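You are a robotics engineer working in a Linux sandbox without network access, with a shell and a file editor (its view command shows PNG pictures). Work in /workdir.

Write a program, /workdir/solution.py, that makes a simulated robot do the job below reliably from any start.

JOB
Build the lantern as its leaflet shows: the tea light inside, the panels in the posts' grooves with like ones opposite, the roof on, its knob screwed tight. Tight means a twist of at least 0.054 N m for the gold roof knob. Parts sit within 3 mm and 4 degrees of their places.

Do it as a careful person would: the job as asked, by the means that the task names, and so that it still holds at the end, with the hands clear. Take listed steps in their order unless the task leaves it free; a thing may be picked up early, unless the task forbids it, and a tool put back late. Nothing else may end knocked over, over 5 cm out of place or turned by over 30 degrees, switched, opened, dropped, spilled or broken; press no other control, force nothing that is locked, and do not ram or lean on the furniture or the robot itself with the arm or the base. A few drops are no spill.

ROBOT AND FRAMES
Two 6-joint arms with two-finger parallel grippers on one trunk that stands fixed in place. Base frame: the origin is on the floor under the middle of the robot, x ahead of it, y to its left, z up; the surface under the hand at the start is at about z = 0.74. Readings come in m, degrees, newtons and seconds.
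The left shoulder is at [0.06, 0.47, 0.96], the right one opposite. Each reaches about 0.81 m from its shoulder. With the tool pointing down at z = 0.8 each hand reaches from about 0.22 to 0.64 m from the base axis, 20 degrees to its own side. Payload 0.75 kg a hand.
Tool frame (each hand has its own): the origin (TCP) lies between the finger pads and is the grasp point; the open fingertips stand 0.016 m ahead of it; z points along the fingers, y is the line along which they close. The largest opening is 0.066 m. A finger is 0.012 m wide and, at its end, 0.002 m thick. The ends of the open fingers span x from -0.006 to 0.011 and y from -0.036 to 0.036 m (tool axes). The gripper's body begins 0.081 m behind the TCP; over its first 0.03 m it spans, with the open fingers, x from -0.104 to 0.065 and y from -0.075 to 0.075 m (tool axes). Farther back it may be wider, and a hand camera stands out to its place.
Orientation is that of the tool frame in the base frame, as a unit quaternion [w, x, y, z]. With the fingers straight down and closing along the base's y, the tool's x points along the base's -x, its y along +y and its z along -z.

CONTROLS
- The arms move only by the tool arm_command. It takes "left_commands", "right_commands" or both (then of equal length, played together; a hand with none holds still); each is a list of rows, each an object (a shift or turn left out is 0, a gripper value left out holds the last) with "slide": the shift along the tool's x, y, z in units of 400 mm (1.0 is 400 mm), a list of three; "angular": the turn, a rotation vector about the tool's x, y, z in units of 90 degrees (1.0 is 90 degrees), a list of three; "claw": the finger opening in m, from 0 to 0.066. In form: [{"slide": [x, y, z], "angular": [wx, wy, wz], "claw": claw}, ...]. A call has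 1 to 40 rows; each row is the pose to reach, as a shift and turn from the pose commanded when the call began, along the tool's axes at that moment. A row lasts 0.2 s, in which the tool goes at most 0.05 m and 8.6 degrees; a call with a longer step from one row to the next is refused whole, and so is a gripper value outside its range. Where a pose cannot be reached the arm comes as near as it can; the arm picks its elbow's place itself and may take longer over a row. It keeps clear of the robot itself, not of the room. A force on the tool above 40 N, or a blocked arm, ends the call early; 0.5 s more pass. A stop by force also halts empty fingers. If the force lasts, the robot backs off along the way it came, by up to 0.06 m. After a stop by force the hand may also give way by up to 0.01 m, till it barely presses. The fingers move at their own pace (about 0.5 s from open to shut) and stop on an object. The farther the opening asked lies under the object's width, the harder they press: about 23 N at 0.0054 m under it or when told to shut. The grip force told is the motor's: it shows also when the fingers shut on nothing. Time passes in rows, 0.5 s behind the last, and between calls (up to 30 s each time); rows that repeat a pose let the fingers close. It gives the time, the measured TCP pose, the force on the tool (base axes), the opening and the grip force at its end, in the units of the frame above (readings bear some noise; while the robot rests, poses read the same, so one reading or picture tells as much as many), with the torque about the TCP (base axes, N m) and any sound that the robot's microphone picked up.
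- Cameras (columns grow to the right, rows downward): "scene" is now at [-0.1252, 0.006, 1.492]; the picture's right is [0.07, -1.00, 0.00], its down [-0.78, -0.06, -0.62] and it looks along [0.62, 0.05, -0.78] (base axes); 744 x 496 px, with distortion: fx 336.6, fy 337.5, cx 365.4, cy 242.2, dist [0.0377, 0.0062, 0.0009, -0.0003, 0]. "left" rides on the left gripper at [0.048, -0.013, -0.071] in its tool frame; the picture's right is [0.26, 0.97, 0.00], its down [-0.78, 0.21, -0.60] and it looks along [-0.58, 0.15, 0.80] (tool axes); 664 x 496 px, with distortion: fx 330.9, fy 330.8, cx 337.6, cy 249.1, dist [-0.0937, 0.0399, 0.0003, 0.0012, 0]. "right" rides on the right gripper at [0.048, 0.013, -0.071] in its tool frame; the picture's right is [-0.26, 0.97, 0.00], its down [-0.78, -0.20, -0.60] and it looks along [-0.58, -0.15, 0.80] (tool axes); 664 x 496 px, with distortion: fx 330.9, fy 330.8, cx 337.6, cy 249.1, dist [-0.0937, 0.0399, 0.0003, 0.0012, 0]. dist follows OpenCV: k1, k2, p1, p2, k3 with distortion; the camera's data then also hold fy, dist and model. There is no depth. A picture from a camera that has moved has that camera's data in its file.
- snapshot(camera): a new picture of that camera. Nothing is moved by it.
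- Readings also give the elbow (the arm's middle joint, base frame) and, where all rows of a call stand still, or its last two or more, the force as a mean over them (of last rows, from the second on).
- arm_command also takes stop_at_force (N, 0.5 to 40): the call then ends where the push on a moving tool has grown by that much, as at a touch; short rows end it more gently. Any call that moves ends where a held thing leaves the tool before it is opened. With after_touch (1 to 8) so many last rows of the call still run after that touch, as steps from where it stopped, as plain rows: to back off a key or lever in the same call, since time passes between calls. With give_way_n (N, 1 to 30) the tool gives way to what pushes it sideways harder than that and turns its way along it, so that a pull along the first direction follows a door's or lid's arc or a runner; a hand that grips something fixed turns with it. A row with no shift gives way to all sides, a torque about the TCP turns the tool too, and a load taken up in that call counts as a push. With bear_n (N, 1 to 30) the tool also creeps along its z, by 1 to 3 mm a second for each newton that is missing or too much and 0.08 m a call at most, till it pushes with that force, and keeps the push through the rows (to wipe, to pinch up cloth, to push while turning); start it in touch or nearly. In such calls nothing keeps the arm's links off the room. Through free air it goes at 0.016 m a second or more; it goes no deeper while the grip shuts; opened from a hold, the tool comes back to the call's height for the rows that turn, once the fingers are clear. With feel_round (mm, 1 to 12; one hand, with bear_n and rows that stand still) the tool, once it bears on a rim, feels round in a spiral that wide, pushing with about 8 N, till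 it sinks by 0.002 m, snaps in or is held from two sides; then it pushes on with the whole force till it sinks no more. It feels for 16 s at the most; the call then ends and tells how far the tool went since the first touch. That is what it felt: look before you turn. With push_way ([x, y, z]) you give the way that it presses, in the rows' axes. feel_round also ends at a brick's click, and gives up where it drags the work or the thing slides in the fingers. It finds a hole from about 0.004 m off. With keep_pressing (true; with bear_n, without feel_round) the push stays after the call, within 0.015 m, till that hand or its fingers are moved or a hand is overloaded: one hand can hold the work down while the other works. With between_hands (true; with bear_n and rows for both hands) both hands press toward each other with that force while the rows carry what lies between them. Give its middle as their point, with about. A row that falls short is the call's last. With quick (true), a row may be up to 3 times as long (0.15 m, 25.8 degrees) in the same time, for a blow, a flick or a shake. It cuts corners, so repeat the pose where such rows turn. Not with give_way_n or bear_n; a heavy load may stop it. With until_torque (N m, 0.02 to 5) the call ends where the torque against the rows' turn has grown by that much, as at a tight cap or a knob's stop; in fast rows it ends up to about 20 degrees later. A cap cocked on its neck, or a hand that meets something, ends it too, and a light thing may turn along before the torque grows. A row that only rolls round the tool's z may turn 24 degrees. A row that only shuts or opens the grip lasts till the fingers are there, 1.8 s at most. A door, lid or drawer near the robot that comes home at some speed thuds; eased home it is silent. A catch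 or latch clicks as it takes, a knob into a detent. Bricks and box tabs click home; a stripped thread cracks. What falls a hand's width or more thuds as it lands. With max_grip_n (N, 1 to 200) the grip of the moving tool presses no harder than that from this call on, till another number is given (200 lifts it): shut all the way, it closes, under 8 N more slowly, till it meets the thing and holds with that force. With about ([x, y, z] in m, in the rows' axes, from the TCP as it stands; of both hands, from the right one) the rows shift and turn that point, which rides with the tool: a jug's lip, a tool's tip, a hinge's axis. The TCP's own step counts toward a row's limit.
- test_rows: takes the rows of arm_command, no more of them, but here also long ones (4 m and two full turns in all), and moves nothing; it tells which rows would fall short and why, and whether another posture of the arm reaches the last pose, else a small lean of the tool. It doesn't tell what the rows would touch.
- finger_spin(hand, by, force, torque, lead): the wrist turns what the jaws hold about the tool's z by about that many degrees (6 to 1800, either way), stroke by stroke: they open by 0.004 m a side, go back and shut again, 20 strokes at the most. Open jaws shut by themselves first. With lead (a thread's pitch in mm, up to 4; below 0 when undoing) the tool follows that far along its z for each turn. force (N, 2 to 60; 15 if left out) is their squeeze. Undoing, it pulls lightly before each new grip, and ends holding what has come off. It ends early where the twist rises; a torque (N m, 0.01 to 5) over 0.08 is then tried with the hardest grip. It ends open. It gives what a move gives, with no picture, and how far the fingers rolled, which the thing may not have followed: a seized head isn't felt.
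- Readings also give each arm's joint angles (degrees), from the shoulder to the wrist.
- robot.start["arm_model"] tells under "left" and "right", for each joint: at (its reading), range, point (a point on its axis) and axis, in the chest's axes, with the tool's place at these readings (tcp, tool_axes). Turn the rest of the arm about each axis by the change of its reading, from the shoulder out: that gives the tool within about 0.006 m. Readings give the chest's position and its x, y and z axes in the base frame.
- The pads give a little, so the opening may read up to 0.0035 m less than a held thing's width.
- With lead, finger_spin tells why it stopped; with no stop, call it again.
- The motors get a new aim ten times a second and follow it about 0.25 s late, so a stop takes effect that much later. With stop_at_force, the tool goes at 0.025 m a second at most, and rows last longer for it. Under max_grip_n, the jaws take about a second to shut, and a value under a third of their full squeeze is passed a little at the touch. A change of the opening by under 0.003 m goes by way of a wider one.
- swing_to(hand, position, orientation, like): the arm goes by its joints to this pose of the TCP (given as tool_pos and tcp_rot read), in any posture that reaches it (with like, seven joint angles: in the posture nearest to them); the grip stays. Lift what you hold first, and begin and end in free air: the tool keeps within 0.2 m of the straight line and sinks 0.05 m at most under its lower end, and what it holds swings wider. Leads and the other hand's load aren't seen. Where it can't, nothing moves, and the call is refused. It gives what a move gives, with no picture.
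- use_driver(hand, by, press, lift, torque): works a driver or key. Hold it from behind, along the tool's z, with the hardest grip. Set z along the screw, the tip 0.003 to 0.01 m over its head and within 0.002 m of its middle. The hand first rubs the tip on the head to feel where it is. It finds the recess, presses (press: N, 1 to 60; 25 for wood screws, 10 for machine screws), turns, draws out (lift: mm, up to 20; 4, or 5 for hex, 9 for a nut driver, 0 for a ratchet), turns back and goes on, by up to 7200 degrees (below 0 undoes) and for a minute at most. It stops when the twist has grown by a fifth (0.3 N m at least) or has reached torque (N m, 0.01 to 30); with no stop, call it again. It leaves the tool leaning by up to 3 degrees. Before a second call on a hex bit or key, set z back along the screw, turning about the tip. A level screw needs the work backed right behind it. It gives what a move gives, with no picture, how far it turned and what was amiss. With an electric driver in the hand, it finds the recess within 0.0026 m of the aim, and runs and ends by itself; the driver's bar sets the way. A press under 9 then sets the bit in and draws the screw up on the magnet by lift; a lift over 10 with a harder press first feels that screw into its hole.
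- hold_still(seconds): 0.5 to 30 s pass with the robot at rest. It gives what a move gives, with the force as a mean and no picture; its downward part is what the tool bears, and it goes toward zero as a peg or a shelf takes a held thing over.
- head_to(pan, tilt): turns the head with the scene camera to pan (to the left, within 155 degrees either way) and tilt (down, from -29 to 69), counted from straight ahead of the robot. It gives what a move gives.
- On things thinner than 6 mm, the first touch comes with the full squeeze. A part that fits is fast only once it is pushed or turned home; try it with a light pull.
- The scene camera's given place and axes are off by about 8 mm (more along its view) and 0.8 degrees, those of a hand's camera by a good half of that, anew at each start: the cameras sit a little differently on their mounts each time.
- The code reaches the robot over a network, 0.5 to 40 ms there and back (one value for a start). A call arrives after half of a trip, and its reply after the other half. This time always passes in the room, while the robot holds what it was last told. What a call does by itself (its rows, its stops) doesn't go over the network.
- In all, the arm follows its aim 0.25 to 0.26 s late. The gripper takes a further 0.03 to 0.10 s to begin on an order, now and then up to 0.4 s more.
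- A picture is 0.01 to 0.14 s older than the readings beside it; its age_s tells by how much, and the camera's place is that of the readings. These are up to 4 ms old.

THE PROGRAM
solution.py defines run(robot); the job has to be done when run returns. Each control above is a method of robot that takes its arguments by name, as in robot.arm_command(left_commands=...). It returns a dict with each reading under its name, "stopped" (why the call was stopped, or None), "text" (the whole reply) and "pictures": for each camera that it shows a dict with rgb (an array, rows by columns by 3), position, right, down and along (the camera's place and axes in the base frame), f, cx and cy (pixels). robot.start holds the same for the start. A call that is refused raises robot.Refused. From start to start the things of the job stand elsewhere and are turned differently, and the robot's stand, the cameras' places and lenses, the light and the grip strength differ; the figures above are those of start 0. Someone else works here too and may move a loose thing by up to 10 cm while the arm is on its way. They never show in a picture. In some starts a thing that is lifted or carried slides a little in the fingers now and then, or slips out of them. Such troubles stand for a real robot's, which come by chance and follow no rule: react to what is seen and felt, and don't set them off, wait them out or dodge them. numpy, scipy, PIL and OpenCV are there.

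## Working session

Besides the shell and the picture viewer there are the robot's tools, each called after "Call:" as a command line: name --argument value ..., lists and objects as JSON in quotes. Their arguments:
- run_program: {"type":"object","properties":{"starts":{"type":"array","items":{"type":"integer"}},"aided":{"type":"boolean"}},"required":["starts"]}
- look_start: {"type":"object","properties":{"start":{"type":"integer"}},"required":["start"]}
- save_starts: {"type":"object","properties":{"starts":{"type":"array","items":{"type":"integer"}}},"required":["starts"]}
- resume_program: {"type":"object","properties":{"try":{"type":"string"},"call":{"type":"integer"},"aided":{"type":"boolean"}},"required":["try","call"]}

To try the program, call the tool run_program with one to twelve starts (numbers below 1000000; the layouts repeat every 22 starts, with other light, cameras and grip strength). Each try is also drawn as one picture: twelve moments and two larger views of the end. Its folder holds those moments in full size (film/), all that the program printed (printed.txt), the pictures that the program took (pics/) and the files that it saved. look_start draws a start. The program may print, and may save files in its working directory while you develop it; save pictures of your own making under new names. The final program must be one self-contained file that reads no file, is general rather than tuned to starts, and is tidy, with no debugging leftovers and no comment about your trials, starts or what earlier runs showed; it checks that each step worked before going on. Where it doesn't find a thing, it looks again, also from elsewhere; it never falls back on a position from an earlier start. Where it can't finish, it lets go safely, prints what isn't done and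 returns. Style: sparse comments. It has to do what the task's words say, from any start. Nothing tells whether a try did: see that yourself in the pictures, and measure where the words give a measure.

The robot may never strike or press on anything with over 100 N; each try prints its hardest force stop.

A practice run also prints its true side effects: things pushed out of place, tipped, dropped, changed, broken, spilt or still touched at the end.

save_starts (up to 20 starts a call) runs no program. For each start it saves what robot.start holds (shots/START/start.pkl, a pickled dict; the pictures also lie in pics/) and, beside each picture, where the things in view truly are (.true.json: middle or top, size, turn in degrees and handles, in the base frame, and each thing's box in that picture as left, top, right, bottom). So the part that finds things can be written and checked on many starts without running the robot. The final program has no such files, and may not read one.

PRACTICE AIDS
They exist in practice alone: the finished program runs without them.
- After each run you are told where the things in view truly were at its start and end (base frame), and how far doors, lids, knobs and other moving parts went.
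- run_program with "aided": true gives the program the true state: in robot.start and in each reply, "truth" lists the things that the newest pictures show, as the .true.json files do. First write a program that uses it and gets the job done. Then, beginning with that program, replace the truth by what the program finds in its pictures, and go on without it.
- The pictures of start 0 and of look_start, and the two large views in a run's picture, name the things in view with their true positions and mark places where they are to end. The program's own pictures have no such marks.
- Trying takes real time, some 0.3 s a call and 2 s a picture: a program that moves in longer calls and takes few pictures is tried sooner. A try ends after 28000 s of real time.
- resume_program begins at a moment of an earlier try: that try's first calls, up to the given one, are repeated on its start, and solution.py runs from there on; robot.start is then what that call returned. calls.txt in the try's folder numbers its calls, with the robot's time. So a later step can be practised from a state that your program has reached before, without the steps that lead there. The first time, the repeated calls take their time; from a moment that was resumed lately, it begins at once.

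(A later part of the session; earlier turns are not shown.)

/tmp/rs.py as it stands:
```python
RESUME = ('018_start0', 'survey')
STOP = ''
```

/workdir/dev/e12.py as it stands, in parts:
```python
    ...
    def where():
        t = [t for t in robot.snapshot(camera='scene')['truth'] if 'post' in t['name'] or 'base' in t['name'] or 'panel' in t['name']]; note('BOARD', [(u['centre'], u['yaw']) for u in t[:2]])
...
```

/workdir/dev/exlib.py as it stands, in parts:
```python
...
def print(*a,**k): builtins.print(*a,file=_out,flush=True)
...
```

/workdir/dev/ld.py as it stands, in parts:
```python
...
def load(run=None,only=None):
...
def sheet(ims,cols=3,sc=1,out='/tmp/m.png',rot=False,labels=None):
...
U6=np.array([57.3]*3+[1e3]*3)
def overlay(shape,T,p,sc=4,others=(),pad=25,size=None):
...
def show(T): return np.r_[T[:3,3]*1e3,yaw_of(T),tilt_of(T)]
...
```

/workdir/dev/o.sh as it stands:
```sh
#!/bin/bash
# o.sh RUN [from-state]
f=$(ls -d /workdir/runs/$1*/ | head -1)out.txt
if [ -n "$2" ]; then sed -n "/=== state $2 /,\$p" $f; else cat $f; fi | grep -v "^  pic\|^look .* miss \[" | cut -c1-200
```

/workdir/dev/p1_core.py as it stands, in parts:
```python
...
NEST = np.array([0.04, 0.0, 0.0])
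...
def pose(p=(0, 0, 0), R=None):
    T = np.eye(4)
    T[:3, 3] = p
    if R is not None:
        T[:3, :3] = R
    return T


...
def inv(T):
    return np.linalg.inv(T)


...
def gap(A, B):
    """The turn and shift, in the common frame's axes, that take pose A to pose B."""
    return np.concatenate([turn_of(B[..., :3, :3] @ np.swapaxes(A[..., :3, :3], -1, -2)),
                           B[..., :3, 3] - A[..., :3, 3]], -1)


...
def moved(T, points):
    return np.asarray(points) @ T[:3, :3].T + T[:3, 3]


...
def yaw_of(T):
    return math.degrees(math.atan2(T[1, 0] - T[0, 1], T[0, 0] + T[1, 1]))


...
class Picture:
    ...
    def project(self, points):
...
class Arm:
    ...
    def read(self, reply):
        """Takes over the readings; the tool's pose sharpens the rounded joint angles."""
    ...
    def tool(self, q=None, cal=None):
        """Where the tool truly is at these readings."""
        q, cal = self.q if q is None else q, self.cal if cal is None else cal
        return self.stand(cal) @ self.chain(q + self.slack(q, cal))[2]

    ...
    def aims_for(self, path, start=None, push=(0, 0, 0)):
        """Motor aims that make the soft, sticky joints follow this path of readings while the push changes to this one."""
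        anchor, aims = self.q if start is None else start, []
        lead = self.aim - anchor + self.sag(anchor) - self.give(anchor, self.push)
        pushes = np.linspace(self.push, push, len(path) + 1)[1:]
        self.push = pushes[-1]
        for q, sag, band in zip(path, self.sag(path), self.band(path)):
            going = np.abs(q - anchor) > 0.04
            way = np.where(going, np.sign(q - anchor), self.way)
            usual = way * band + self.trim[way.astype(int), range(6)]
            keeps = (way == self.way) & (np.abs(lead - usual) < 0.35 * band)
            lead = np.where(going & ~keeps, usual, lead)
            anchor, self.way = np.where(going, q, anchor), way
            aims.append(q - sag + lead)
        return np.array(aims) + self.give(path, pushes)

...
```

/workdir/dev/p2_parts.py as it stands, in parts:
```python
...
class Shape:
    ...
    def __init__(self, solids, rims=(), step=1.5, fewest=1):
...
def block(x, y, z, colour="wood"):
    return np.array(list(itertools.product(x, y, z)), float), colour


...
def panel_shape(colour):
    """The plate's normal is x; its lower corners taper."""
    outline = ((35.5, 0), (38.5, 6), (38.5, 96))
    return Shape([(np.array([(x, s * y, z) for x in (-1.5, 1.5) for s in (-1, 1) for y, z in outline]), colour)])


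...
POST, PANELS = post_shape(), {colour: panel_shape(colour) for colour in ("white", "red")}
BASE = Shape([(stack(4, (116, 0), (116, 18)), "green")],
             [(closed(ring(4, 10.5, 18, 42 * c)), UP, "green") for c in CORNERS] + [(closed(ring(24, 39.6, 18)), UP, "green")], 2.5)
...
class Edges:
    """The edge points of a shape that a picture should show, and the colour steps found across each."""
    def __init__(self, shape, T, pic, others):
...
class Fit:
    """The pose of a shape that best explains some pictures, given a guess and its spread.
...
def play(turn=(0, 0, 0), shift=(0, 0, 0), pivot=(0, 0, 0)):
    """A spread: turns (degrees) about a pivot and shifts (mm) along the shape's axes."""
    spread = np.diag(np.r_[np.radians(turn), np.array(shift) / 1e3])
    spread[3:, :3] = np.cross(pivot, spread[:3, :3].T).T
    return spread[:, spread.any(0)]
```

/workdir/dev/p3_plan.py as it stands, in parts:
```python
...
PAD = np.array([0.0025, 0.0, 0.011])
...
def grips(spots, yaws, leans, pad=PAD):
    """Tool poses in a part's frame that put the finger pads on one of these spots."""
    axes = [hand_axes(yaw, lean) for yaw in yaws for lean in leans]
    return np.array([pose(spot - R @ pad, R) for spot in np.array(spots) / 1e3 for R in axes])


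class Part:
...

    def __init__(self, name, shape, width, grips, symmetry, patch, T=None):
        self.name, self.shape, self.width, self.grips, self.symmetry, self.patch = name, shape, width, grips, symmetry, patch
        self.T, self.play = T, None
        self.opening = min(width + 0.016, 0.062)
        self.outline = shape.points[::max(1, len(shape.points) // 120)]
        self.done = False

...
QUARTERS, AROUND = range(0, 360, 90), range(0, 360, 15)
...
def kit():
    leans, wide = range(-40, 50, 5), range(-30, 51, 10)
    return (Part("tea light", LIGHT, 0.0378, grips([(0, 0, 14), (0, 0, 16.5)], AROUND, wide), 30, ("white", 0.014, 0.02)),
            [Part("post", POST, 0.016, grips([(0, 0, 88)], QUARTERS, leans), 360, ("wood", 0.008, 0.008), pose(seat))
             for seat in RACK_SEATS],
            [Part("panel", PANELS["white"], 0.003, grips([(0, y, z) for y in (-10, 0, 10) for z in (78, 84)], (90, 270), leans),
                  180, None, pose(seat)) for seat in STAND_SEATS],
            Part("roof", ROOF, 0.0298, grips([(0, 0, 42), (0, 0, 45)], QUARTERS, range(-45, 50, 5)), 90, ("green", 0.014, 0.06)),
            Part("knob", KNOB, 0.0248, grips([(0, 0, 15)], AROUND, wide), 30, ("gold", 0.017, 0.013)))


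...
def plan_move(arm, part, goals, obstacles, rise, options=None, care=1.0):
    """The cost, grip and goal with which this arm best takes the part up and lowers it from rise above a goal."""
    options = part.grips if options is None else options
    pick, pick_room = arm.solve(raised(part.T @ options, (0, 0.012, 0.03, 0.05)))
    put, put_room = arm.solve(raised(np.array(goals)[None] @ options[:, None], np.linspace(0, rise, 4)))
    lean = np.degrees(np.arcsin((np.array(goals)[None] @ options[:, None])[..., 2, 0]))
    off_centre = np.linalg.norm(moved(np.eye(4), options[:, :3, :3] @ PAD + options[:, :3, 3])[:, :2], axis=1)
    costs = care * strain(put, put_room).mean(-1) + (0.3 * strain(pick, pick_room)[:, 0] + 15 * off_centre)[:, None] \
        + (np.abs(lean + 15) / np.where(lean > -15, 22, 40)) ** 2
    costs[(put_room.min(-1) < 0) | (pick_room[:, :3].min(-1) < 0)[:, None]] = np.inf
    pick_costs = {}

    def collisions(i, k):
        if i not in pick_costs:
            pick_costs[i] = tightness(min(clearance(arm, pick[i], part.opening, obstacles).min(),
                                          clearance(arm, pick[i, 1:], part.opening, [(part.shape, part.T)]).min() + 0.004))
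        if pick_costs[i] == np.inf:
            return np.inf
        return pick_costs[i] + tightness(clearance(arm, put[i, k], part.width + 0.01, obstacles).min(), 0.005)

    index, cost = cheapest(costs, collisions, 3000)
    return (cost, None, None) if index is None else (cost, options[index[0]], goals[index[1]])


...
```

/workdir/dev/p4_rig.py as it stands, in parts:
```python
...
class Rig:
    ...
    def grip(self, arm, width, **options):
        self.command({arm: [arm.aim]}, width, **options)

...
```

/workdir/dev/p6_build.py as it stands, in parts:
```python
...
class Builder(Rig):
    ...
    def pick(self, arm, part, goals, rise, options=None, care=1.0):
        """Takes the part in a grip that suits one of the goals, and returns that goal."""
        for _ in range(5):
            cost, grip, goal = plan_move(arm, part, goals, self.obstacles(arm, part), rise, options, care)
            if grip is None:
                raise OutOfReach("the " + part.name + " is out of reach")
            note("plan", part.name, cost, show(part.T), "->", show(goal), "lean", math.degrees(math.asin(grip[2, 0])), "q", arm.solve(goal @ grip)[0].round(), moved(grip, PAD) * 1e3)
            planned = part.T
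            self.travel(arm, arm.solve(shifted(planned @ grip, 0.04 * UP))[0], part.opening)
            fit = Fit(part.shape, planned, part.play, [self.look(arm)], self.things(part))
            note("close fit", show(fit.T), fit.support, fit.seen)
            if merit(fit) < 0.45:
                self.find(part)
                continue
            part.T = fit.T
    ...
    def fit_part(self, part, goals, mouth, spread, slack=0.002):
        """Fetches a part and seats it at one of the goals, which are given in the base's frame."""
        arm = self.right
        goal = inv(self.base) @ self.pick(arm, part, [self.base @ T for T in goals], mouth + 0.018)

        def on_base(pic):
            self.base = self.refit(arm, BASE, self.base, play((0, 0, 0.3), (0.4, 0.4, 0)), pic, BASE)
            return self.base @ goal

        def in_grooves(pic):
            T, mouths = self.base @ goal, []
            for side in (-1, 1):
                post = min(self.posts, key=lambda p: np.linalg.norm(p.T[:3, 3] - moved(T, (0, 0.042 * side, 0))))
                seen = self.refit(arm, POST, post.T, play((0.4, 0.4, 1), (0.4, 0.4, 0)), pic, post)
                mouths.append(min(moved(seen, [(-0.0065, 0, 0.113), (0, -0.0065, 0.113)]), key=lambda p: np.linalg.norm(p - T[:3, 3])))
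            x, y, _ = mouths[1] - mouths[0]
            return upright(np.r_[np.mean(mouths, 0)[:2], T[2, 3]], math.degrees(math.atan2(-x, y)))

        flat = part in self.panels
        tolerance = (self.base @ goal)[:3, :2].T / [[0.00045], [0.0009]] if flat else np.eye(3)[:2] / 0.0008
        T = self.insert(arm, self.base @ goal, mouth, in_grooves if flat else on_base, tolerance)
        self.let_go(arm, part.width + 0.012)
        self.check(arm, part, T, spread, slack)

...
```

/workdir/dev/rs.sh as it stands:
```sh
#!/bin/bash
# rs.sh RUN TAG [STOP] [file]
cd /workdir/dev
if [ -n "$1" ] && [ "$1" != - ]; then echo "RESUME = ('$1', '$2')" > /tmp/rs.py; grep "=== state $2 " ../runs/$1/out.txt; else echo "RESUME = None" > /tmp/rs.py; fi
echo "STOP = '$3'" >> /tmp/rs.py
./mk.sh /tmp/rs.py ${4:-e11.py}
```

```bash
cd /workdir/dev; python3 - <<'EOF'
s=open('p2_parts.py').read()
s=s.replace("for x in (-1.5, 1.5) for s in (-1, 1) for y, z in outline]), colour)])","for x in (-1.25, 1.25) for s in (-1, 1) for y, z in outline]), colour)], fewest=5)")
open('p2_parts.py','w').write(s)
s=open('p1_core.py').read()
s=s.replace('''        self.push = pushes[-1]
        for q, sag''','''        self.push = pushes[-1]
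        idle = np.abs(path - anchor).max(0) < 0.11
        path, lead = np.where(idle, anchor, path), np.where(idle, self.trim[1:].mean(0), lead)
        self.way = self.way * ~idle
        for q, sag''')
open('p1_core.py','w').write(s)
s=open('p3_plan.py').read()
s=s.replace("def __init__(self, name, shape, width, grips, symmetry, patch, T=None):","def __init__(self, name, shape, width, grips, symmetry, patch, T=None, lean=10):")
s=s.replace("self.T, self.play = T, None","self.T, self.play, self.lean = T, None, lean")
s=s.replace('''PANELS["white"], 0.003,''','''PANELS["white"], 0.0025,''').replace("180, None, pose(seat))","180, None, pose(seat), -15)")
s=s.replace("lean = np.degrees(np.arcsin(","lean = -np.degrees(np.arcsin(")
s=s.replace("+ (np.abs(lean + 15) / np.where(lean > -15, 22, 40)) ** 2","+ ((lean - part.lean) / np.where(lean * part.lean > 0, 35, 20)) ** 2")
open('p3_plan.py','w').write(s)
s=open('p6_build.py').read()
s=s.replace("math.degrees(math.asin(grip[2, 0]))","-math.degrees(math.asin(grip[2, 0]))")
s=s.replace("[[0.00045], [0.0009]]","[[0.0006], [0.001]]").replace("np.eye(3)[:2] / 0.0008\n","np.eye(3)[:2] / 0.0009\n")
open('p6_build.py','w').write(s)
EOF
./rs.sh 018_start0 survey
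```

```text
=== state survey call 23 t 53.2
```

Call:
resume_program --try "018_start0" --call 23 --aided true

```text
start 0: the program ran to its end; ended at 536 s after 374 calls; force stops 0; side effects: none; picture: runs/029_start0/film.png
truly, at the start (base frame, m): battery tea light middle [0.46, -0.081, 0.771], turned 3.0 degrees; grooved corner post middle [0.41, -0.125, 0.809], turned 0.0 degrees; grooved corner post middle [0.41, -0.175, 0.809], turned 0.0 degrees; grooved corner post middle [0.41, -0.225, 0.809], turned 90.0 degrees; grooved corner post middle [0.41, -0.275, 0.809], turned -90.0 degrees; white snowflake panel middle [0.599, 0.17, 0.8], turned -90.0 degrees; red star panel middle [0.559, -0.25, 0.8], turned -90.0 degrees; white snowflake panel middle [0.599, -0.13, 0.8], turned -90.0 degrees; red star panel middle [0.559, 0.29, 0.8], turned -90.0 degrees; lantern roof middle [0.403, 0.241, 0.781], turned -149.0 degrees; gold roof knob middle [0.356, 0.063, 0.767], turned -175.0 degrees; blue project board middle [0.5, 0.02, 0.754], turned -90.0 degrees; lantern base middle [0.54, 0.02, 0.761], turned -90.0 degrees
truly, at the end (base frame, m): grooved corner post middle [0.488, -0.047, 0.813], turned -180.0 degrees; grooved corner post middle [0.487, 0.037, 0.813], turned 90.0 degrees; grooved corner post middle [0.572, -0.047, 0.813], turned -90.0 degrees; grooved corner post middle [0.572, 0.037, 0.813], turned 0.0 degrees; red star panel middle [0.53, -0.047, 0.818], turned 0.0 degrees; white snowflake panel middle [0.488, -0.006, 0.818], turned -89.0 degrees; red star panel middle [0.53, 0.037, 0.818], turned 180.0 degrees; lantern roof middle [0.53, -0.006, 0.892], turned -180.0 degrees; gold roof knob middle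 [0.342, 0.043, 0.767], turned -175.0 degrees; address label middle [0.626, 0.46, 0.815], turned -90.0 degrees; label feeder middle [0.666, 0.46, 0.777], turned -90.0 degrees; lantern base middle [0.53, -0.005, 0.761], turned -90.0 degrees; blue project board middle [0.49, -0.005, 0.754], turned -90.0 degrees; red mailer right inner wall middle [0.46, 0.522, 0.741], turned to 0.0 degrees (shut 90.0, open 0.0); red mailer right wall top middle [0.46, 0.554, 0.741], turned to 0.0 degrees (shut 90.0, open 0.0); red mailer right back ear middle [0.545, 0.595, 0.741], turned to 0.0 degrees (shut 90.0, open 0.0)
truly, parts that move: red mailer right front ear turns from 90 (shut) to 0 (open) degrees: -0 at the start, -0 to -0 on the way, -0 at the end; red mailer front wall turns from 90 (shut) to 0 (open) degrees: 0 at the start, 0 to 0 on the way, 0 at the end; red mailer right wall top turns from 90 (shut) to 0 (open) degrees: 0 at the start, 0 to 0 on the way, 0 at the end; red mailer right outer wall turns from 90 (shut) to 0 (open) degrees: -0 at the start, -0 to -0 on the way, -0 at the end; red mailer right inner wall turns from 90 (shut) to 0 (open) degrees: 0 at the start, 0 to 0 on the way, 0 at the end; red mailer right back ear turns from 90 (shut) to 0 (open) degrees: 0 at the start, 0 to 0 on the way, 0 at the end
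```

```bash
cd /workdir/dev; ./o.sh 029 post3 | cut -c1-150 | head -190
```

```text
=== state post3 call 232 t 314.1
plan panel 1.888 [ 100.3  -150.09    0.     -0.11    1.45] -> [-2.7  -0.09 18.   -0.16  0.  ] lean -15.0 q [ 27.  19. 106.  19.  47. 105.] [ 0.  0. 78
close fit [  99.36 -149.78   -0.02   -0.05    4.1 ] 0.986 101.126
  hover [ 0.47 -0.67  0.51] [ 1. -0.  3.]
width 1.6 [ 0.12 -0.16 -0.18 -1.14  0.91 -1.13]
  hover [ 1.19 -1.45  2.05] [2. 0. 3.]
    TRUE panel(-44 2 z124 y-90 t0) 
held fit [ 0.05 -0.18 -0.11 -0.26  0.16 -1.21] 0.98 114.363
refit [0. 0. 0. 0. 0. 0.] 0.0 0.0
refit [ 0.23  0.09 -0.21 -0.14 -0.12  0.  ] 0.978 36.477
  hover [ 1.06 -0.7  -0.29] [1. 0. 3.]
  hover [-1.7   1.44 -0.38] [1. 0. 3.]
  hover [-1.35  1.41  0.72] [2. 1. 4.]
  hover [0.22 0.56 0.41] [1. 0. 3.]
  carry 113.0 [-0.15  0.35  0.05 -0.67 -0.91 -0.78] [2. 2. 3.] 1.6
    TRUE panel(-43 0 z112 y-90 t0) 
held fit [ 0.    0.01 -0.    0.03  0.04 -0.04] 0.974 105.069
refit [0. 0. 0. 0. 0. 0.] 0.0 0.0
refit [ 0.28  0.13  0.22 -0.2  -0.18  0.  ] 0.983 37.262
slip 0.067 [ 0.    0.   -0.06  0.03 -0.08  0.  ]
  carry 98.0 [-0.14  0.28 -0.1  -1.25 -0.94  0.21] [1. 0. 3.] 1.6
  carry 78.0 [-0.12  0.25  0.26 -2.05 -0.75  0.3 ] [1. 0. 3.] 1.6
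  carry 48.0 [ 0.05  0.27  0.34 -1.32  0.43  1.26] [1. 0. 2.] 1.6
  carry 20.0 [-0.09  0.26 -0.11 -1.22 -1.72 -0.42] [2. 1. 3.] 1.6
  press 3 [-0.07  0.34 -0.02 -1.42 -1.79  0.1 ] [0. 0. 5.]
    TRUE post(43 -41 z5 y-89 t0) post(42 42 z5 y0 t0) panel(-42 0 z18 y-90 t0) 
check panel [-0.02 -0.25 -0.18 -0.07 -0.    0.11] 1.0 42.0
=== state panel0 call 262 t 346.8
plan panel 2.446 [100.41 150.16   0.     0.03   1.39] -> [81.3  -0.32 18.   -0.16  0.  ] lean -25.0 q [18. 30. 89. 30. 54. 92.] [ 0.  0. 84.]
close fit [ 99.34 149.53  -0.03  -0.02   4.09] 0.964 97.592
  hover [0.29 1.   0.25] [3. 1. 3.]
width 1.4 [-0.12  0.04  0.33 -0.33 -0.66 -1.13]
  hover [-0.66 -0.91  1.21] [ 2. -0.  3.]
    TRUE panel(43 2 z124 y-90 t0) 
held fit [ 0.03  0.11 -0.12 -0.01  0.19 -0.17] 0.971 108.263
refit [0. 0. 0. 0. 0. 0.] 0.0 0.0
refit [ 0.05  0.16  0.82 -0.39 -0.04  0.  ] 0.906 33.912
  hover [-0.27  1.53  0.63] [ 2. -0.  2.]
  hover [ 1.04 -1.18  1.93] [0. 0. 2.]
  hover [ 0.09 -0.46  0.14] [2. 0. 3.]
  carry 113.0 [ 0.02  0.09  0.19 -0.76  0.36  0.5 ] [2. 1. 2.] 1.4
    TRUE panel(42 2 z113 y-90 t0) 
held fit [-0.   -0.01 -0.01 -0.02 -0.02 -0.06] 0.982 102.87
refit [0. 0. 0. 0. 0. 0.] 0.0 0.0
refit [ 0.08  0.07  0.59 -0.37 -0.06  0.  ] 0.875 40.469
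slip 0.073 [ 0.    0.    0.16 -0.1  -0.04  0.  ]
  carry 98.0 [-0.03 -0.18 -0.05  0.22  0.18  0.58] [2. 1. 3.] 1.4
  carry 78.0 [-0.11 -0.17 -0.14  0.32 -0.28  0.92] [2. 1. 3.] 1.4
  carry 48.0 [-0.01  0.   -0.03 -1.    0.16 -2.42] [1. 0. 2.] 1.4
  carry 20.0 [ 0.21  0.14  0.16 -1.46 -0.2  -0.89] [ 2. -1.  3.] 1.4
  press 3 [ 0.03 -0.04  0.19 -0.81 -1.01  0.66] [1. 1. 0.]
    TRUE post(42 -41 z5 y-90 t0) post(42 43 z5 y0 t0) panel(42 0 z18 y-90 t0) 
check panel [-0.01 -0.25 -0.1  -0.07 -0.    0.1 ] 1.0 43.0
=== state panel1 call 290 t 376.2
plan panel 1.869 [  60.4  -270.02    0.      0.33    1.67] -> [ 39.18 -42.21  18.    89.84   0.  ] lean -15.0 q [  30.   17.  108.  -10.   41. -144.] 
close fit [  60.64 -269.2     0.01    0.01    3.96] 0.991 96.734
  hover [0.97 1.04 1.29] [ 2. -0.  2.]
  hover [ 0.98  0.15 -0.19] [1. 0. 2.]
width 1.4 [-0.19 -0.06  0.23 -0.31  0.25 -0.03]
  hover [ 0.01 -0.85 -0.05] [0. 0. 2.]
    TRUE post(42 -42 z5 y-90 t0) panel(1 -41 z126 y0 t0) panel(-42 -1 z18 y-90 t0) 
held fit [ 0.13 -0.13 -0.07 -0.35 -0.05  0.68] 0.939 121.751
refit [ 0.47 -0.28  0.36 -0.14 -0.36  0.  ] 0.877 32.314
refit [0. 0. 0. 0. 0. 0.] 0.0 0.0
  hover [-0.03  0.23 -0.04] [1. 0. 3.]
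  carry 113.0 [ 0.09 -0.11 -0.02 -0.2   0.41  0.63] [3. 1. 2.] 1.4
    TRUE panel(0 -41 z113 y-1 t0) 
held fit [-0.02  0.03 -0.02  0.05  0.07  0.13] 0.96 113.692
refit [ 0.18 -0.27 -0.63 -0.13 -0.3   0.  ] 0.886 22.941
refit [0. 0. 0. 0. 0. 0.] 0.0 0.0
slip 0.17 [0.   0.   0.61 0.01 0.37 0.  ]
  carry 98.0 [ 0.07 -0.1   0.11 -0.41  0.63 -0.7 ] [2. 0. 3.] 1.4
  carry 78.0 [-0.01  0.15  0.15 -1.05  0.55 -1.74] [2. 0. 3.] 1.4
  carry 48.0 [-0.01 -0.04 -0.07 -0.89 -0.17 -1.48] [1. 1. 4.] 1.4
  carry 20.0 [-0.09 -0.16 -0.15 -0.75 -0.9  -0.94] [2. 0. 2.] 1.4
  press 3 [-0.08 -0.18 -0.04 -0.53 -0.17 -0.15] [-1. -0.  7.]
    TRUE panel(0 -42 z18 y-1 t0) panel(-42 1 z18 y-90 t0) 
check panel [ 0.31 -0.02  0.23 -0.   -0.08 -0.11] 0.976 42.0
=== state panel2 call 317 t 413.2
plan panel 2.768 [ 60.49 270.35   0.    -0.27   1.63] -> [ 39.42  41.79  18.   -90.16   0.  ] lean -30.0 q [  44.   21.  106.  -36.   34. -110.] [ 0. 
close fit [ 60.69 268.84  -0.    -0.09   3.88] 0.934 151.384
  hover [1.26 0.32 4.25] [2. 2. 2.]
  hover [ 0.06 -0.98  1.31] [-2. -3.  2.]
  hover [0.66 0.62 0.1 ] [3. 2. 3.]
width 1.4 [-0.02 -0.09  0.13 -0.66 -0.31 -0.71]
  hover [-0.72  0.54 -0.49] [1. 1. 3.]
    TRUE panel(1 42 z126 y180 t0) 
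held fit [ 0.05 -0.09 -0.09 -0.15  0.16  0.68] 0.944 124.632
refit [0. 0. 0. 0. 0. 0.] 0.0 0.0
refit [ 0.01 -0.13 -0.2  -0.08  0.04  0.  ] 0.817 26.88
  hover [ 1.06 -0.21  0.75] [1. 1. 3.]
  hover [-0.93 -0.97  0.73] [1. 1. 3.]
  hover [0.11 0.62 0.66] [0. 1. 3.]
  hover [ 0.67 -1.78 -1.53] [1. 1. 3.]
  hover [-1.09 -0.58 -0.44] [2. 1. 3.]
  carry 113.0 [-0.07 -0.2   0.16 -0.11 -0.21  1.84] [0. 1. 3.] 1.4
    TRUE panel(1 43 z115 y180 t0) 
held fit [ 0.1   0.5   0.09  0.63 -0.27  0.79] 0.969 121.489
refit [0. 0. 0. 0. 0. 0.] 0.0 0.0
refit [ 0.01 -0.12 -0.22 -0.07  0.03  0.  ] 0.879 31.995
slip 1.194 [ 0.    0.   -0.02  0.01 -0.01  0.  ]
  carry 98.0 [-0.14 -0.18 -0.14  0.22 -0.98 -0.8 ] [1. 1. 3.] 1.4
  carry 78.0 [-0.27  0.13  0.14 -0.81 -0.93 -0.16] [2. 1. 4.] 1.4
  carry 48.0 [-0.29 -0.05  0.15 -0.09 -1.   -0.38] [2. 2. 3.] 1.4
  carry 20.0 [-0.04  0.14  0.02 -0.55  0.52 -0.14] [2. 1. 3.] 1.4
  press 3 [-0.13  0.16  0.02 -0.56  0.36  0.28] [-4. -2.  6.]
    TRUE panel(-42 0 z18 y-89 t0) panel(0 42 z18 y180 t0) 
check panel [ 0.32 -0.    0.   -0.   -0.09 -0.11] 0.996 45.0
=== state panel3 call 355 t 472.0
plan roof 2.021 [-96.95 221.16   0.    30.72   0.  ] -> [ 39.3   -0.21 111.5   -0.16   0.  ] lean 15.0 q [ 34.  17.  97. -10.  53.  39.] [ 0.  0. 42.]
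close fit [-88.72 227.94   0.    27.95   0.  ] 0.938 235.0
plan roof 2.036 [-88.72 227.94   0.    27.95   0.  ] -> [ 39.3   -0.21 111.5   -0.16   0.  ] lean 15.0 q [ 34.  17.  97. -10.  53.  39.] [ 0.  0. 42.]
close fit [-88.7  227.95   0.    27.92   0.  ] 0.942 233.0
  hover [0.83 0.15 0.29] [0. 3. 1.]
width 29.3 [-0.01 -0.08 -0.13 -0.81 -0.28 -0.79]
  hover [0.57 1.08 1.5 ] [2. 1. 3.]
    TRUE roof(0 0 z125 y-180 t0) 
held fit [ 0.05 -0.03 -0.03 -0.35  0.2  -0.19] 0.848 154.0
refit [0. 0. 0. 0. 0. 0.] 0.0 0.0
  hover [ 0.2  -0.07 -0.86] [1. 0. 2.]
  carry 113.0 [-0.15 -0.3  -0.04  0.91 -1.07 -0.03] [1. 1. 3.] 29.3
  press 3 [-0.08 -0.36  0.03  1.45 -0.78 -0.23] [0. 2. 9.]
    TRUE roof(1 0 z111 y-180 t0) 
check roof [-0.13  0.04  0.04  0.68 -0.79 -0.06] 0.975 239.0
=== state roof call 376 t 495.5
hold left 0.382 (array([ 60.  , 278.37,  21.86, -90.  , 140.  ]), 40.0)
hold right 0.3 (array([  60.  , -273.12,   21.89,   90.  ,  160.  ]), 20.0)
at hold [ 0.13 -0.01 -0.02 -0.94 -0.24 -2.26]
at hold [-0.51 -0.13  0.11  0.41 -1.13 -0.55]
  push [ 0.1   0.18 -0.1 ] [ 1.  1. -1.] 19.3 [-0.01  0.17  0.11] [  2. -12.   0.] 19.1
  push [-3.77 -5.63  0.01] [ 7. -8. -9.] 19.3 [ 1.1   0.8  -0.16] [-7. -9. -1.] 19.1
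  push [-4.1  -8.12  0.61] [ 6. -8. -7.] 19.4 [ 0.98  2.26 -0.37] [-7. -9.  0.] 19.2
  push [-5.07 -9.56  1.28] [ 4. -7. -6.] 19.4 [-0.44  4.45  0.33] [-10.  -9.   2.] 19.2
  push [-3.49 -8.95  2.5 ] [-10.  -3.  -4.] 19.4 [-1.35  5.89  0.62] [-6. -8.  0.] 19.2
  push [ -2.73 -11.46   2.55] [-14.  -3.   7.] 19.4 [-0.52  4.6   1.13] [ -9. -12.   2.] 19.1
  push [ -2.83 -11.75   2.53] [-12.  -5.   3.] 19.4 [-0.65  4.37  1.23] [-10. -12.   0.] 19.1
board 0.715 0.677 396.301 [ 0.49 -0.01  0.76] 0.127 0.628
=== state back call 397 t 536.0
```

```bash
cd /workdir/runs; for r in 029_start0 028_start0 024_start0; do echo $r; stat -c '%y %n' $r/state_*.pkl $r/solution.py $r/film.png | sort | cut -c12-19,36-; grep "=== state" $r/out.txt | awk '{printf "%s:%s:%s ", $3,$5,$7}'; echo; done; cd ../dev; ./o.sh 029 | sed -n '/=== state in /,/=== state post3/p' | cut -c1-120 | grep -v "^plan\|close fit\|refit\|held fit\|TRUE" | head -120
```

```text
029_start0
00:00:00 029_start0/film.png
19:24:45 029_start0/solution.py
19:27:00 029_start0/state_in.pkl
19:27:42 029_start0/state_light.pkl
19:29:02 029_start0/state_post0.pkl
19:29:47 029_start0/state_post1.pkl
19:31:39 029_start0/state_post2.pkl
19:33:23 029_start0/state_post3.pkl
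19:34:29 029_start0/state_panel0.pkl
19:35:31 029_start0/state_panel1.pkl
19:36:36 029_start0/state_panel2.pkl
19:38:07 029_start0/state_panel3.pkl
19:38:46 029_start0/state_roof.pkl
19:40:41 029_start0/state_back.pkl
in:45:97.0 light:66:127.2 post0:115:179.2 post1:135:205.4 post2:181:256.7 post3:232:314.1 panel0:262:346.8 panel1:290:376.2 panel2:317:413.2 panel3:355:472.0 roof:376:495.5 back:397:536.0 
028_start0
00:00:00 028_start0/film.png
19:06:57 028_start0/solution.py
19:09:01 028_start0/state_in.pkl
19:09:44 028_start0/state_light.pkl
19:10:33 028_start0/state_post0.pkl
19:11:31 028_start0/state_post1.pkl
19:12:21 028_start0/state_post2.pkl
19:13:20 028_start0/state_post3.pkl
19:14:38 028_start0/state_panel0.pkl
19:15:45 028_start0/state_panel1.pkl
19:17:04 028_start0/state_panel2.pkl
19:20:24 028_start0/state_crash.pkl
in:45:101.4 light:66:133.3 post0:88:163.4 post1:114:196.8 post2:134:223.7 post3:162:260.2 panel0:206:305.3 panel1:242:341.9 panel2:277:385.4 crash:397:496.8 
024_start0
00:00:00 024_start0/film.png
18:18:15 024_start0/solution.py
18:20:47 024_start0/state_in.pkl
18:21:15 024_start0/state_light.pkl
18:21:49 024_start0/state_post0.pkl
18:22:46 024_start0/state_post1.pkl
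18:23:41 024_start0/state_post2.pkl
18:24:32 024_start0/state_post3.pkl
18:25:22 024_start0/state_panel0.pkl
18:26:01 024_start0/state_panel1.pkl
18:27:19 024_start0/state_panel2.pkl
18:27:58 024_start0/state_panel3.pkl
18:28:44 024_start0/state_roof.pkl
18:32:58 024_start0/state_crash.pkl
in:46:100.5 light:59:118.9 post0:73:141.0 post1:91:167.8 post2:107:190.9 post3:123:218.6 panel0:137:239.4 panel1:153:258.9 panel2:167:280.0 panel3:181:301.6 roof:199:327.4 crash:273:428.1 
=== state in call 45 t 97.0
  hover [ 0.38  0.   -0.33] [2. 1. 2.]
width 36.0 [-0.01 -0.32  0.   -0.68 -0.17  0.14]
  hover [-0.36 -0.99  0.53] [2. 0. 2.]
  hover [ 0.88  1.33 -0.12] [ 1. -0.  2.]
  hover [-0.6   0.21  0.25] [2. 0. 2.]
  carry 13.0 [ 0.11  0.11  0.13 -0.11  0.16 -0.02] [-3. -2.  2.] 35.9
  press 3 [ 0.23 -0.09  0.11  0.79  0.45  0.44] [-1. -0.  5.]
check tea light [ 0.09  0.03 -0.    0.98  0.59 -0.54] 0.889 102.675
=== state light call 66 t 127.2
  hover [-1.28 -1.2  -1.12] [ 0. -0.  3.]
  hover [0.11 0.47 0.2 ] [1. 1. 4.]
width 15.0 [ 0.02  0.02 -0.02 -0.31 -0.58 -0.42]
  hover [0.2  0.39 0.11] [1. 0. 2.]
  hover [-0.58 -0.41 -0.47] [1. 0. 3.]
  carry 13.0 [ 0.02 -0.12  0.2   0.42  0.18  3.86] [-0. -1. 10.] 15.0
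  carry 30.0 [-0.13  0.12  0.49 -0.98 -0.51 -0.01] [-2.  0. -5.] 15.0
  hover [-0.17  0.35 -0.26] [ 3. -0.  3.]
  hover [ 0.25 -0.92  0.39] [2. 0. 4.]
  hover [-1.07 -0.24 -0.48] [-0. -0.  2.]
  hover [1.3  0.06 0.39] [1. 1. 3.]
  hover [-0.11  0.38 -0.59] [2. 1. 2.]
  carry 13.0 [ 0.23 -0.52 -0.14  1.39  0.68  3.93] [-5. -2. 12.] 15.0
  carry 30.0 [-0.36  0.22 -0.12  0.4  -1.23 -1.68] [-0. -0. -5.] 15.0
  hover [-0.54  0.25  0.02] [ 1. -0.  4.]
  hover [ 0.21  0.27 -0.28] [ 2. -0.  3.]
  carry 13.0 [ 0.44 -0.21 -0.15  1.45  1.33  4.05] [-1. -0. 13.] 15.0
  carry 30.0 [-0.14 -0.15  0.33 -0.07  0.64 -0.45] [-1. -1. -4.] 15.0
  hover [-0.49 -0.21  0.64] [ 2. -0.  4.]
  hover [ 0.42 -0.4  -0.41] [1. 0. 3.]
  carry 13.0 [ 0.3  -0.22  0.03  0.46  1.13  0.88] [1. 1. 3.] 15.0
  carry 7.0 [ 0.06  0.1   0.09  0.65  0.64 -1.54] [0. 0. 2.] 15.0
  press 3 [0.03 0.08 0.23 0.59 0.6  0.24] [2. 0. 0.]
check post [-0.13  0.06  0.2   0.29 -0.13 -0.36] 0.885 138.664
=== state post0 call 115 t 179.2
  hover [-0.21  0.01  0.41] [2. 0. 4.]
width 15.2 [-0.05 -0.11 -0.01  0.23 -0.03 -0.69]
  hover [ 0.4   1.49 -0.11] [1. 1. 4.]
  hover [-0.33 -0.23  0.3 ] [2. 2. 3.]
  carry 13.0 [-0.05  0.21 -0.   -0.4  -0.26  0.36] [1. 1. 2.] 15.2
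  carry 7.0 [ 0.11  0.1   0.14 -0.28  0.16  0.02] [2. 1. 2.] 15.2
  press 3 [-0.    0.32  0.21 -0.97 -0.27 -0.06] [-0. -1.  6.]
check post [-0.2  -0.15  0.09 -0.29 -0.42  0.55] 0.932 175.691
=== state post1 call 135 t 205.4
  hover [ 1.06  0.68 -0.66] [ 2. -0.  4.]
  hover [-1.07  0.15  0.61] [ 2. -0.  2.]
width 15.7 [-0.04  0.15  0.14  0.91 -0.16 -1.12]
  hover [ 0.22 -1.38 -0.42] [1. 1. 2.]
  hover [-1.05  0.05 -1.48] [2. 0. 7.]
  hover [-0.19  0.61 -0.21] [ 2. -1.  8.]
  carry 13.0 [ 0.04  0.1   0.25 -0.67 -0.37 -0.75] [ 1. -0.  2.] 15.7
  carry 7.0 [ 0.02  0.08  0.09 -0.44 -0.66  2.05] [-1. -1.  8.] 15.7
  press 3 [ 0.36 -0.16 -0.04  0.94  0.46  3.64] [ 1. -1. 14.]
  press 7 [ 0.51 -0.26 -0.08  1.61  0.83  3.52] [ 0.  0. 16.]
  carry 30.0 [-0.37  0.35  0.2  -1.05 -1.7  -3.74] [-1. -0. -6.] 15.7
  hover [-0.07  1.44  2.14] [2. 0. 0.]
  hover [0.76 0.23 0.09] [2. 0. 1.]
  carry 13.0 [ 0.04 -0.05 -0.13  0.63  0.65  0.31] [2. 0. 4.] 15.7
  carry 7.0 [ 0.6  -0.38 -0.57  1.93  3.54  5.07] [ 2.  1. 11.] 15.7
  carry 30.0 [-0.15  0.36  0.36 -0.77  0.39 -3.68] [ 0.  0. -6.] 15.7
  hover [-0.12 -1.43  0.64] [ 1. -0.  0.]
  hover [0.29 1.46 0.46] [ 1. -0.  1.]
  hover [-0.73 -1.    0.1 ] [ 2. -0.  1.]
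  hover [ 0.46 -0.36 -0.22] [ 1. -0.  1.]
  carry 13.0 [-0.05 -0.08  0.22 -0.18  0.51  0.72] [1. 1. 2.] 15.7
  carry 7.0 [-0.   -0.09  0.07  0.36  0.66  1.34] [ 2. -1.  3.] 15.7
  press 3 [-0.03 -0.06  0.23 -0.02 -0.07 -0.06] [ 2. -0.  8.]
check post [-0.15 -0.04  0.57 -0.05 -0.13 -0.14] 0.886 156.098
=== state post2 call 181 t 256.7
  hover [ 0.69 -0.28  0.2 ] [2. 0. 2.]
width 15.3 [-0.16 -0.03  0.07 -0.45  0.31 -0.63]
  hover [-1.08  1.25  1.14] [2. 2. 3.]
  hover [-0.85  0.45  0.35] [1. 0. 3.]
  hover [1.15 0.43 0.46] [1. 0. 3.]
  hover [ 0.06  0.18 -1.62] [2. 1. 3.]
  hover [-0.07 -0.73 -0.23] [1. 1. 2.]
  carry 13.0 [ 0.33 -0.32  0.3   1.18  1.45  3.71] [1. 1. 8.] 15.3
  carry 30.0 [-0.02  0.44  0.29 -1.9  -0.5  -1.66] [-1. -0. -4.] 15.3
  hover [-0.91  0.69  0.09] [2. 1. 2.]
  hover [ 0.78 -0.68  0.47] [2. 2. 2.]
  hover [-0.92  0.25 -2.06] [2. 1. 3.]
  hover [ 0.89 -0.77  0.36] [2. 1. 2.]
  hover [-0.46 -0.34  0.37] [2. 1. 3.]
  carry 13.0 [ 0.23 -0.46 -0.25  1.77  0.36  4.04] [-5. -2.  6.] 15.3
  carry 30.0 [ 0.14  0.29 -0.03 -1.93 -0.15 -1.89] [-1.  0. -4.] 15.3
  hover [ 0.2  -0.56  0.66] [1. 1. 2.]
  hover [-1.09 -0.18  0.63] [1. 0. 2.]
  hover [ 0.91 -0.02 -1.84] [2. 0. 2.]
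  hover [-0.59 -0.17 -0.92] [1. 2. 3.]
  carry 13.0 [ 0.03  0.15  0.04 -1.32 -0.64 -1.18] [-2. -2.  2.] 15.3
  carry 7.0 [ 0.14 -0.03  0.13  0.46  0.56  0.41] [-0. -1.  3.] 15.3
  press 3 [ 0.19 -0.2   0.15  1.33  0.72 -0.39] [-1. -1. 11.]
check post [-0.07 -0.09  0.26  0.13 -0.11  0.28] 0.885 243.642
=== state post3 call 232 t 314.1
```

```bash
cd /workdir/runs; for r in 016_start10 016_start21 006_start1 006_start3; do stat -c '%y %n' $r/solution.py $r/printed.txt $r/calls.txt | cut -c12-19,36-; ls -t $r/*.pkl 2>/dev/null | sed -n '1p;$p' | xargs stat -c '%y %n' | cut -c12-19,36-; done; cd ../dev; grep -B2 -A1 "held fit" ../runs/029_start0/out.txt | grep "pic\|held" | paste - - | cut -c1-90 | sed -n 1,12p; grep "^plan post" ../runs/029_start0/out.txt
```

```text
17:33:00 016_start10/solution.py
17:33:01 016_start10/printed.txt
00:00:00 016_start10/calls.txt
17:34:12 016_start10/truth.pkl
17:33:13 016_start10/pic001.pkl
17:33:00 016_start21/solution.py
17:33:00 016_start21/printed.txt
00:00:00 016_start21/calls.txt
17:34:16 016_start21/truth.pkl
17:33:15 016_start21/pic001.pkl
15:33:56 006_start1/solution.py
15:37:11 006_start1/printed.txt
00:00:00 006_start1/calls.txt
15:33:55 006_start3/solution.py
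15:37:18 006_start3/printed.txt
00:00:00 006_start3/calls.txt
  pic 5	held fit [ 0.42 -0.18  0.16  0.1  -0.17 -0.47] 0.756 108.225
  pic 8	held fit [-1.09  0.62  0.36  0.58  1.61 -1.07] 0.738 203.55
  pic 9	held fit [ 0.82 -0.02  0.19  0.   -1.18  0.02] 0.74 209.332
  pic 10	held fit [-0.18  0.52  0.17  0.78  0.36 -0.3 ] 0.726 206.367
  pic 11	held fit [-0.23  0.77  0.02  1.    0.28 -0.18] 0.713 207.968
  pic 14	held fit [ 0.12 -0.47  0.83 -0.57  0.1  -0.5 ] 0.848 215.889
  pic 17	held fit [ 0.17 -0.91  0.58 -1.02  0.07  1.06] 0.623 214.217
  pic 18	held fit [ 0.53  0.24 -0.65  0.7  -1.17  3.64] 0.762 215.36
  pic 19	held fit [ 0.14  2.86 -0.17  4.31 -0.34 -1.26] 0.769 228.458
  pic 22	held fit [-0.56  0.06  0.43 -0.11  1.02 -0.31] 0.885 367.434
  pic 23	held fit [ 0.41 -0.41 -0.42 -0.63 -0.79  0.16] 0.887 360.802
  pic 24	held fit [-0.19 -1.29 -0.22 -1.86  0.26  0.64] 0.892 359.364
plan post 1.82 [ -90.15 -145.04    1.     -0.16    0.05] -> [  -2.13  -41.44    5.   -179.95    0.  ] lean 10.0 q [ 24.  18. 108.  13.  49. -74.] [ 0.  0. 88.]
plan post 1.865 [ -89.77 -194.97    1.     -0.15    0.1 ] -> [-2.27 42.71  5.   89.83  0.  ] lean 15.0 q [ 43.  21. 103. -13.  44.  51.] [ 0.  0. 88.]
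plan post 2.049 [ -90.04 -245.02    1.     90.14    0.05] -> [ 81.75 -41.63   5.   -90.05   0.  ] lean 15.0 q [ 18.  29.  89.  18.  56. -82.] [ 0.  0. 88.]
plan post 2.132 [ -90.21 -294.91    1.    -89.28    0.16] -> [81.6  42.77  5.    0.11  0.  ] lean 20.0 q [ 37.  30.  89. -16.  44.  46.] [ 0.  0. 88.]stat: missing operand
Try 'stat --help' for more information.
stat: missing operand
Try 'stat --help' for more information.
```

```bash
cd /workdir/dev; cat > x1.py <<'EOF'
from ld import *
P=load('029',[8,14,17,22])
cfg={8:(10,),14:(15,),17:(15,),22:(20,)}
ims=[]
for n,p in P.items():
    best=None
    for g in grips([(0,0,88)],QUARTERS,cfg[n]):
        T=p.tool@inv(g)
        if best is None or 1:
            k=round(yaw_of(T)/90)%4; want={8:2,14:1,17:3,22:0}[n]
            if k==want: best=T
    ims.append(overlay(POST,best,p,size=900,pad=12))
sheet(ims,4,1)
EOF
python3 x1.py
```

```text
(no output)
```

View /tmp/m.png

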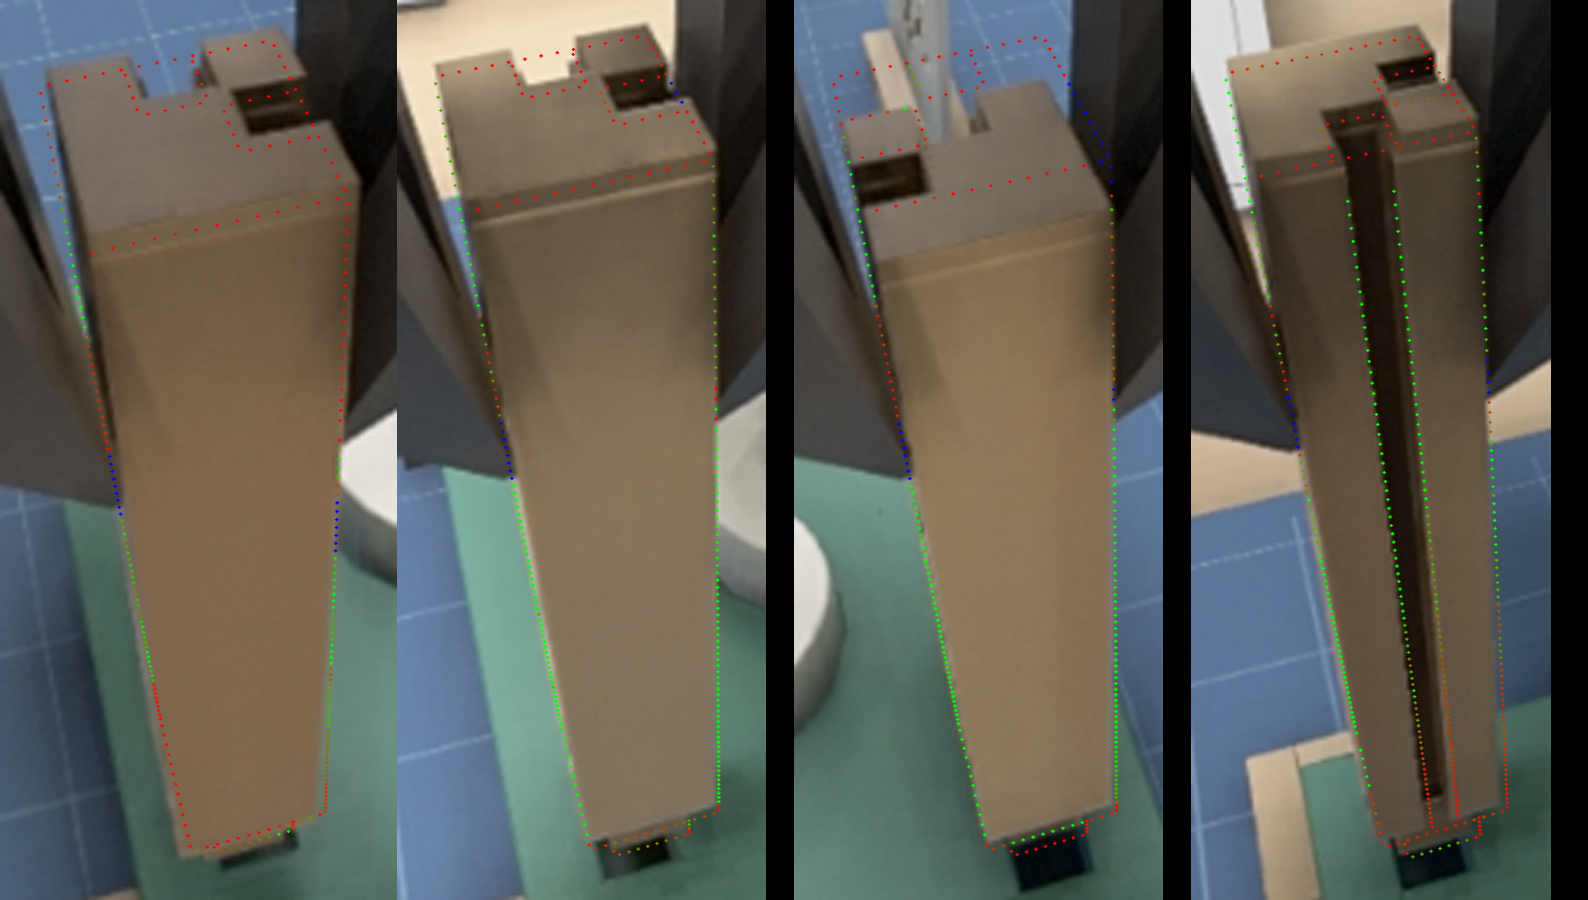

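```bash
cd /workdir/dev; cat > x1.py <<'EOF'
from ld import *
P=load('029',[8,9,10,11,14,17,22,23,24])
cfg={8:(10,2),9:(10,2),10:(10,2),11:(10,2),14:(15,1),17:(15,3),22:(20,0),23:(20,0),24:(20,0)}
ims=[];tops=[]
for n,p in P.items():
    g=[g for g in grips([(0,0,88)],QUARTERS,cfg[n][:1]) if round(yaw_of(p.tool@inv(g))/90)%4==cfg[n][1]][0]
    hold=inv(g); R,pp=hold[:3,:3],hold[:3,3]
    to_part = np.block([[R.T, np.zeros((3, 3))], [-R.T @ np.cross(np.eye(3), pp), R.T]])
    f=Fit(POST,p.tool@hold,to_part@play((1.2,4,1.2),(3,0.6,4),PAD),[p])
    fb=Fit(BASE,pose(NEST),play((0,0,0.5),(0.7,0.7,0)),[p],[(POST,f.T)])
    print(n,gap(hold,inv(p.tool)@f.T)*U6,round(f.support,2),show(fb.T))
    c=p.project(f.T[:3,3]); lo=(c-[38,26]).astype(int); sc=5
    for c,size,L in ((p.project(f.T[:3,3]),(76,60),ims),(p.project(moved(f.T,(0,0,0.111))),(130,100),tops)):
        lo=(c-np.array(size)/2).astype(int); sc=380/size[0]
        im=cv2.resize((255*(p.rgb[lo[1]:lo[1]+size[1],lo[0]:lo[0]+size[0]]/255.)**0.7).astype(np.uint8),None,fx=sc,fy=sc,interpolation=cv2.INTER_CUBIC)
        for S,T,o in ((POST,f.T,[]),(BASE,fb.T,[(POST,f.T)])):
            for uv in Edges(S,T,p,o).uv: cv2.circle(im,tuple((((uv-lo+0.5)*sc-0.5)*16).round().astype(int).tolist()),20,(255,0,255),-1,cv2.LINE_AA,4)
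        L.append(im[::-1,::-1].copy())
sheet([ims[i] for i in (0,1,4,6)]+[tops[i] for i in (0,4,5,6)],4,1)
EOF
python3 x1.py
```

```text
8 [-1.08  0.62  0.37  1.08  1.61 -1.61] 0.74 [40.    0.74  0.   -0.08  0.  ]
9 [-0.26  0.59  0.57  1.09  0.43 -1.59] 0.74 [39.52  0.5   0.   -0.15  0.  ]
10 [-0.45  1.12  0.67  1.84  0.79 -1.85] 0.72 [39.53  0.53  0.   -0.15  0.  ]
11 [-0.7   1.89  0.65  2.83  1.07 -2.01] 0.72 [39.61  0.56  0.   -0.17  0.  ]
14 [ 0.14 -0.48  0.87 -0.72  0.09 -1.21] 0.85 [39.88  0.41  0.   -0.04  0.  ]
17 [ 0.01 -1.53 -0.32 -1.7  -0.16  4.35] 0.78 [39.74  0.69  0.    0.14  0.  ]
22 [-0.54  0.05  0.46 -0.63  1.01 -0.79] 0.89 [39.43  0.45  0.   -0.08  0.  ]
23 [-0.15 -0.35  0.02 -1.25  0.23 -0.63] 0.89 [39.35  0.18  0.    0.02  0.  ]
24 [-0.35 -1.64 -0.21 -3.11  0.5   0.01] 0.89 [39.32 -0.22  0.   -0.15  0.  ]
```

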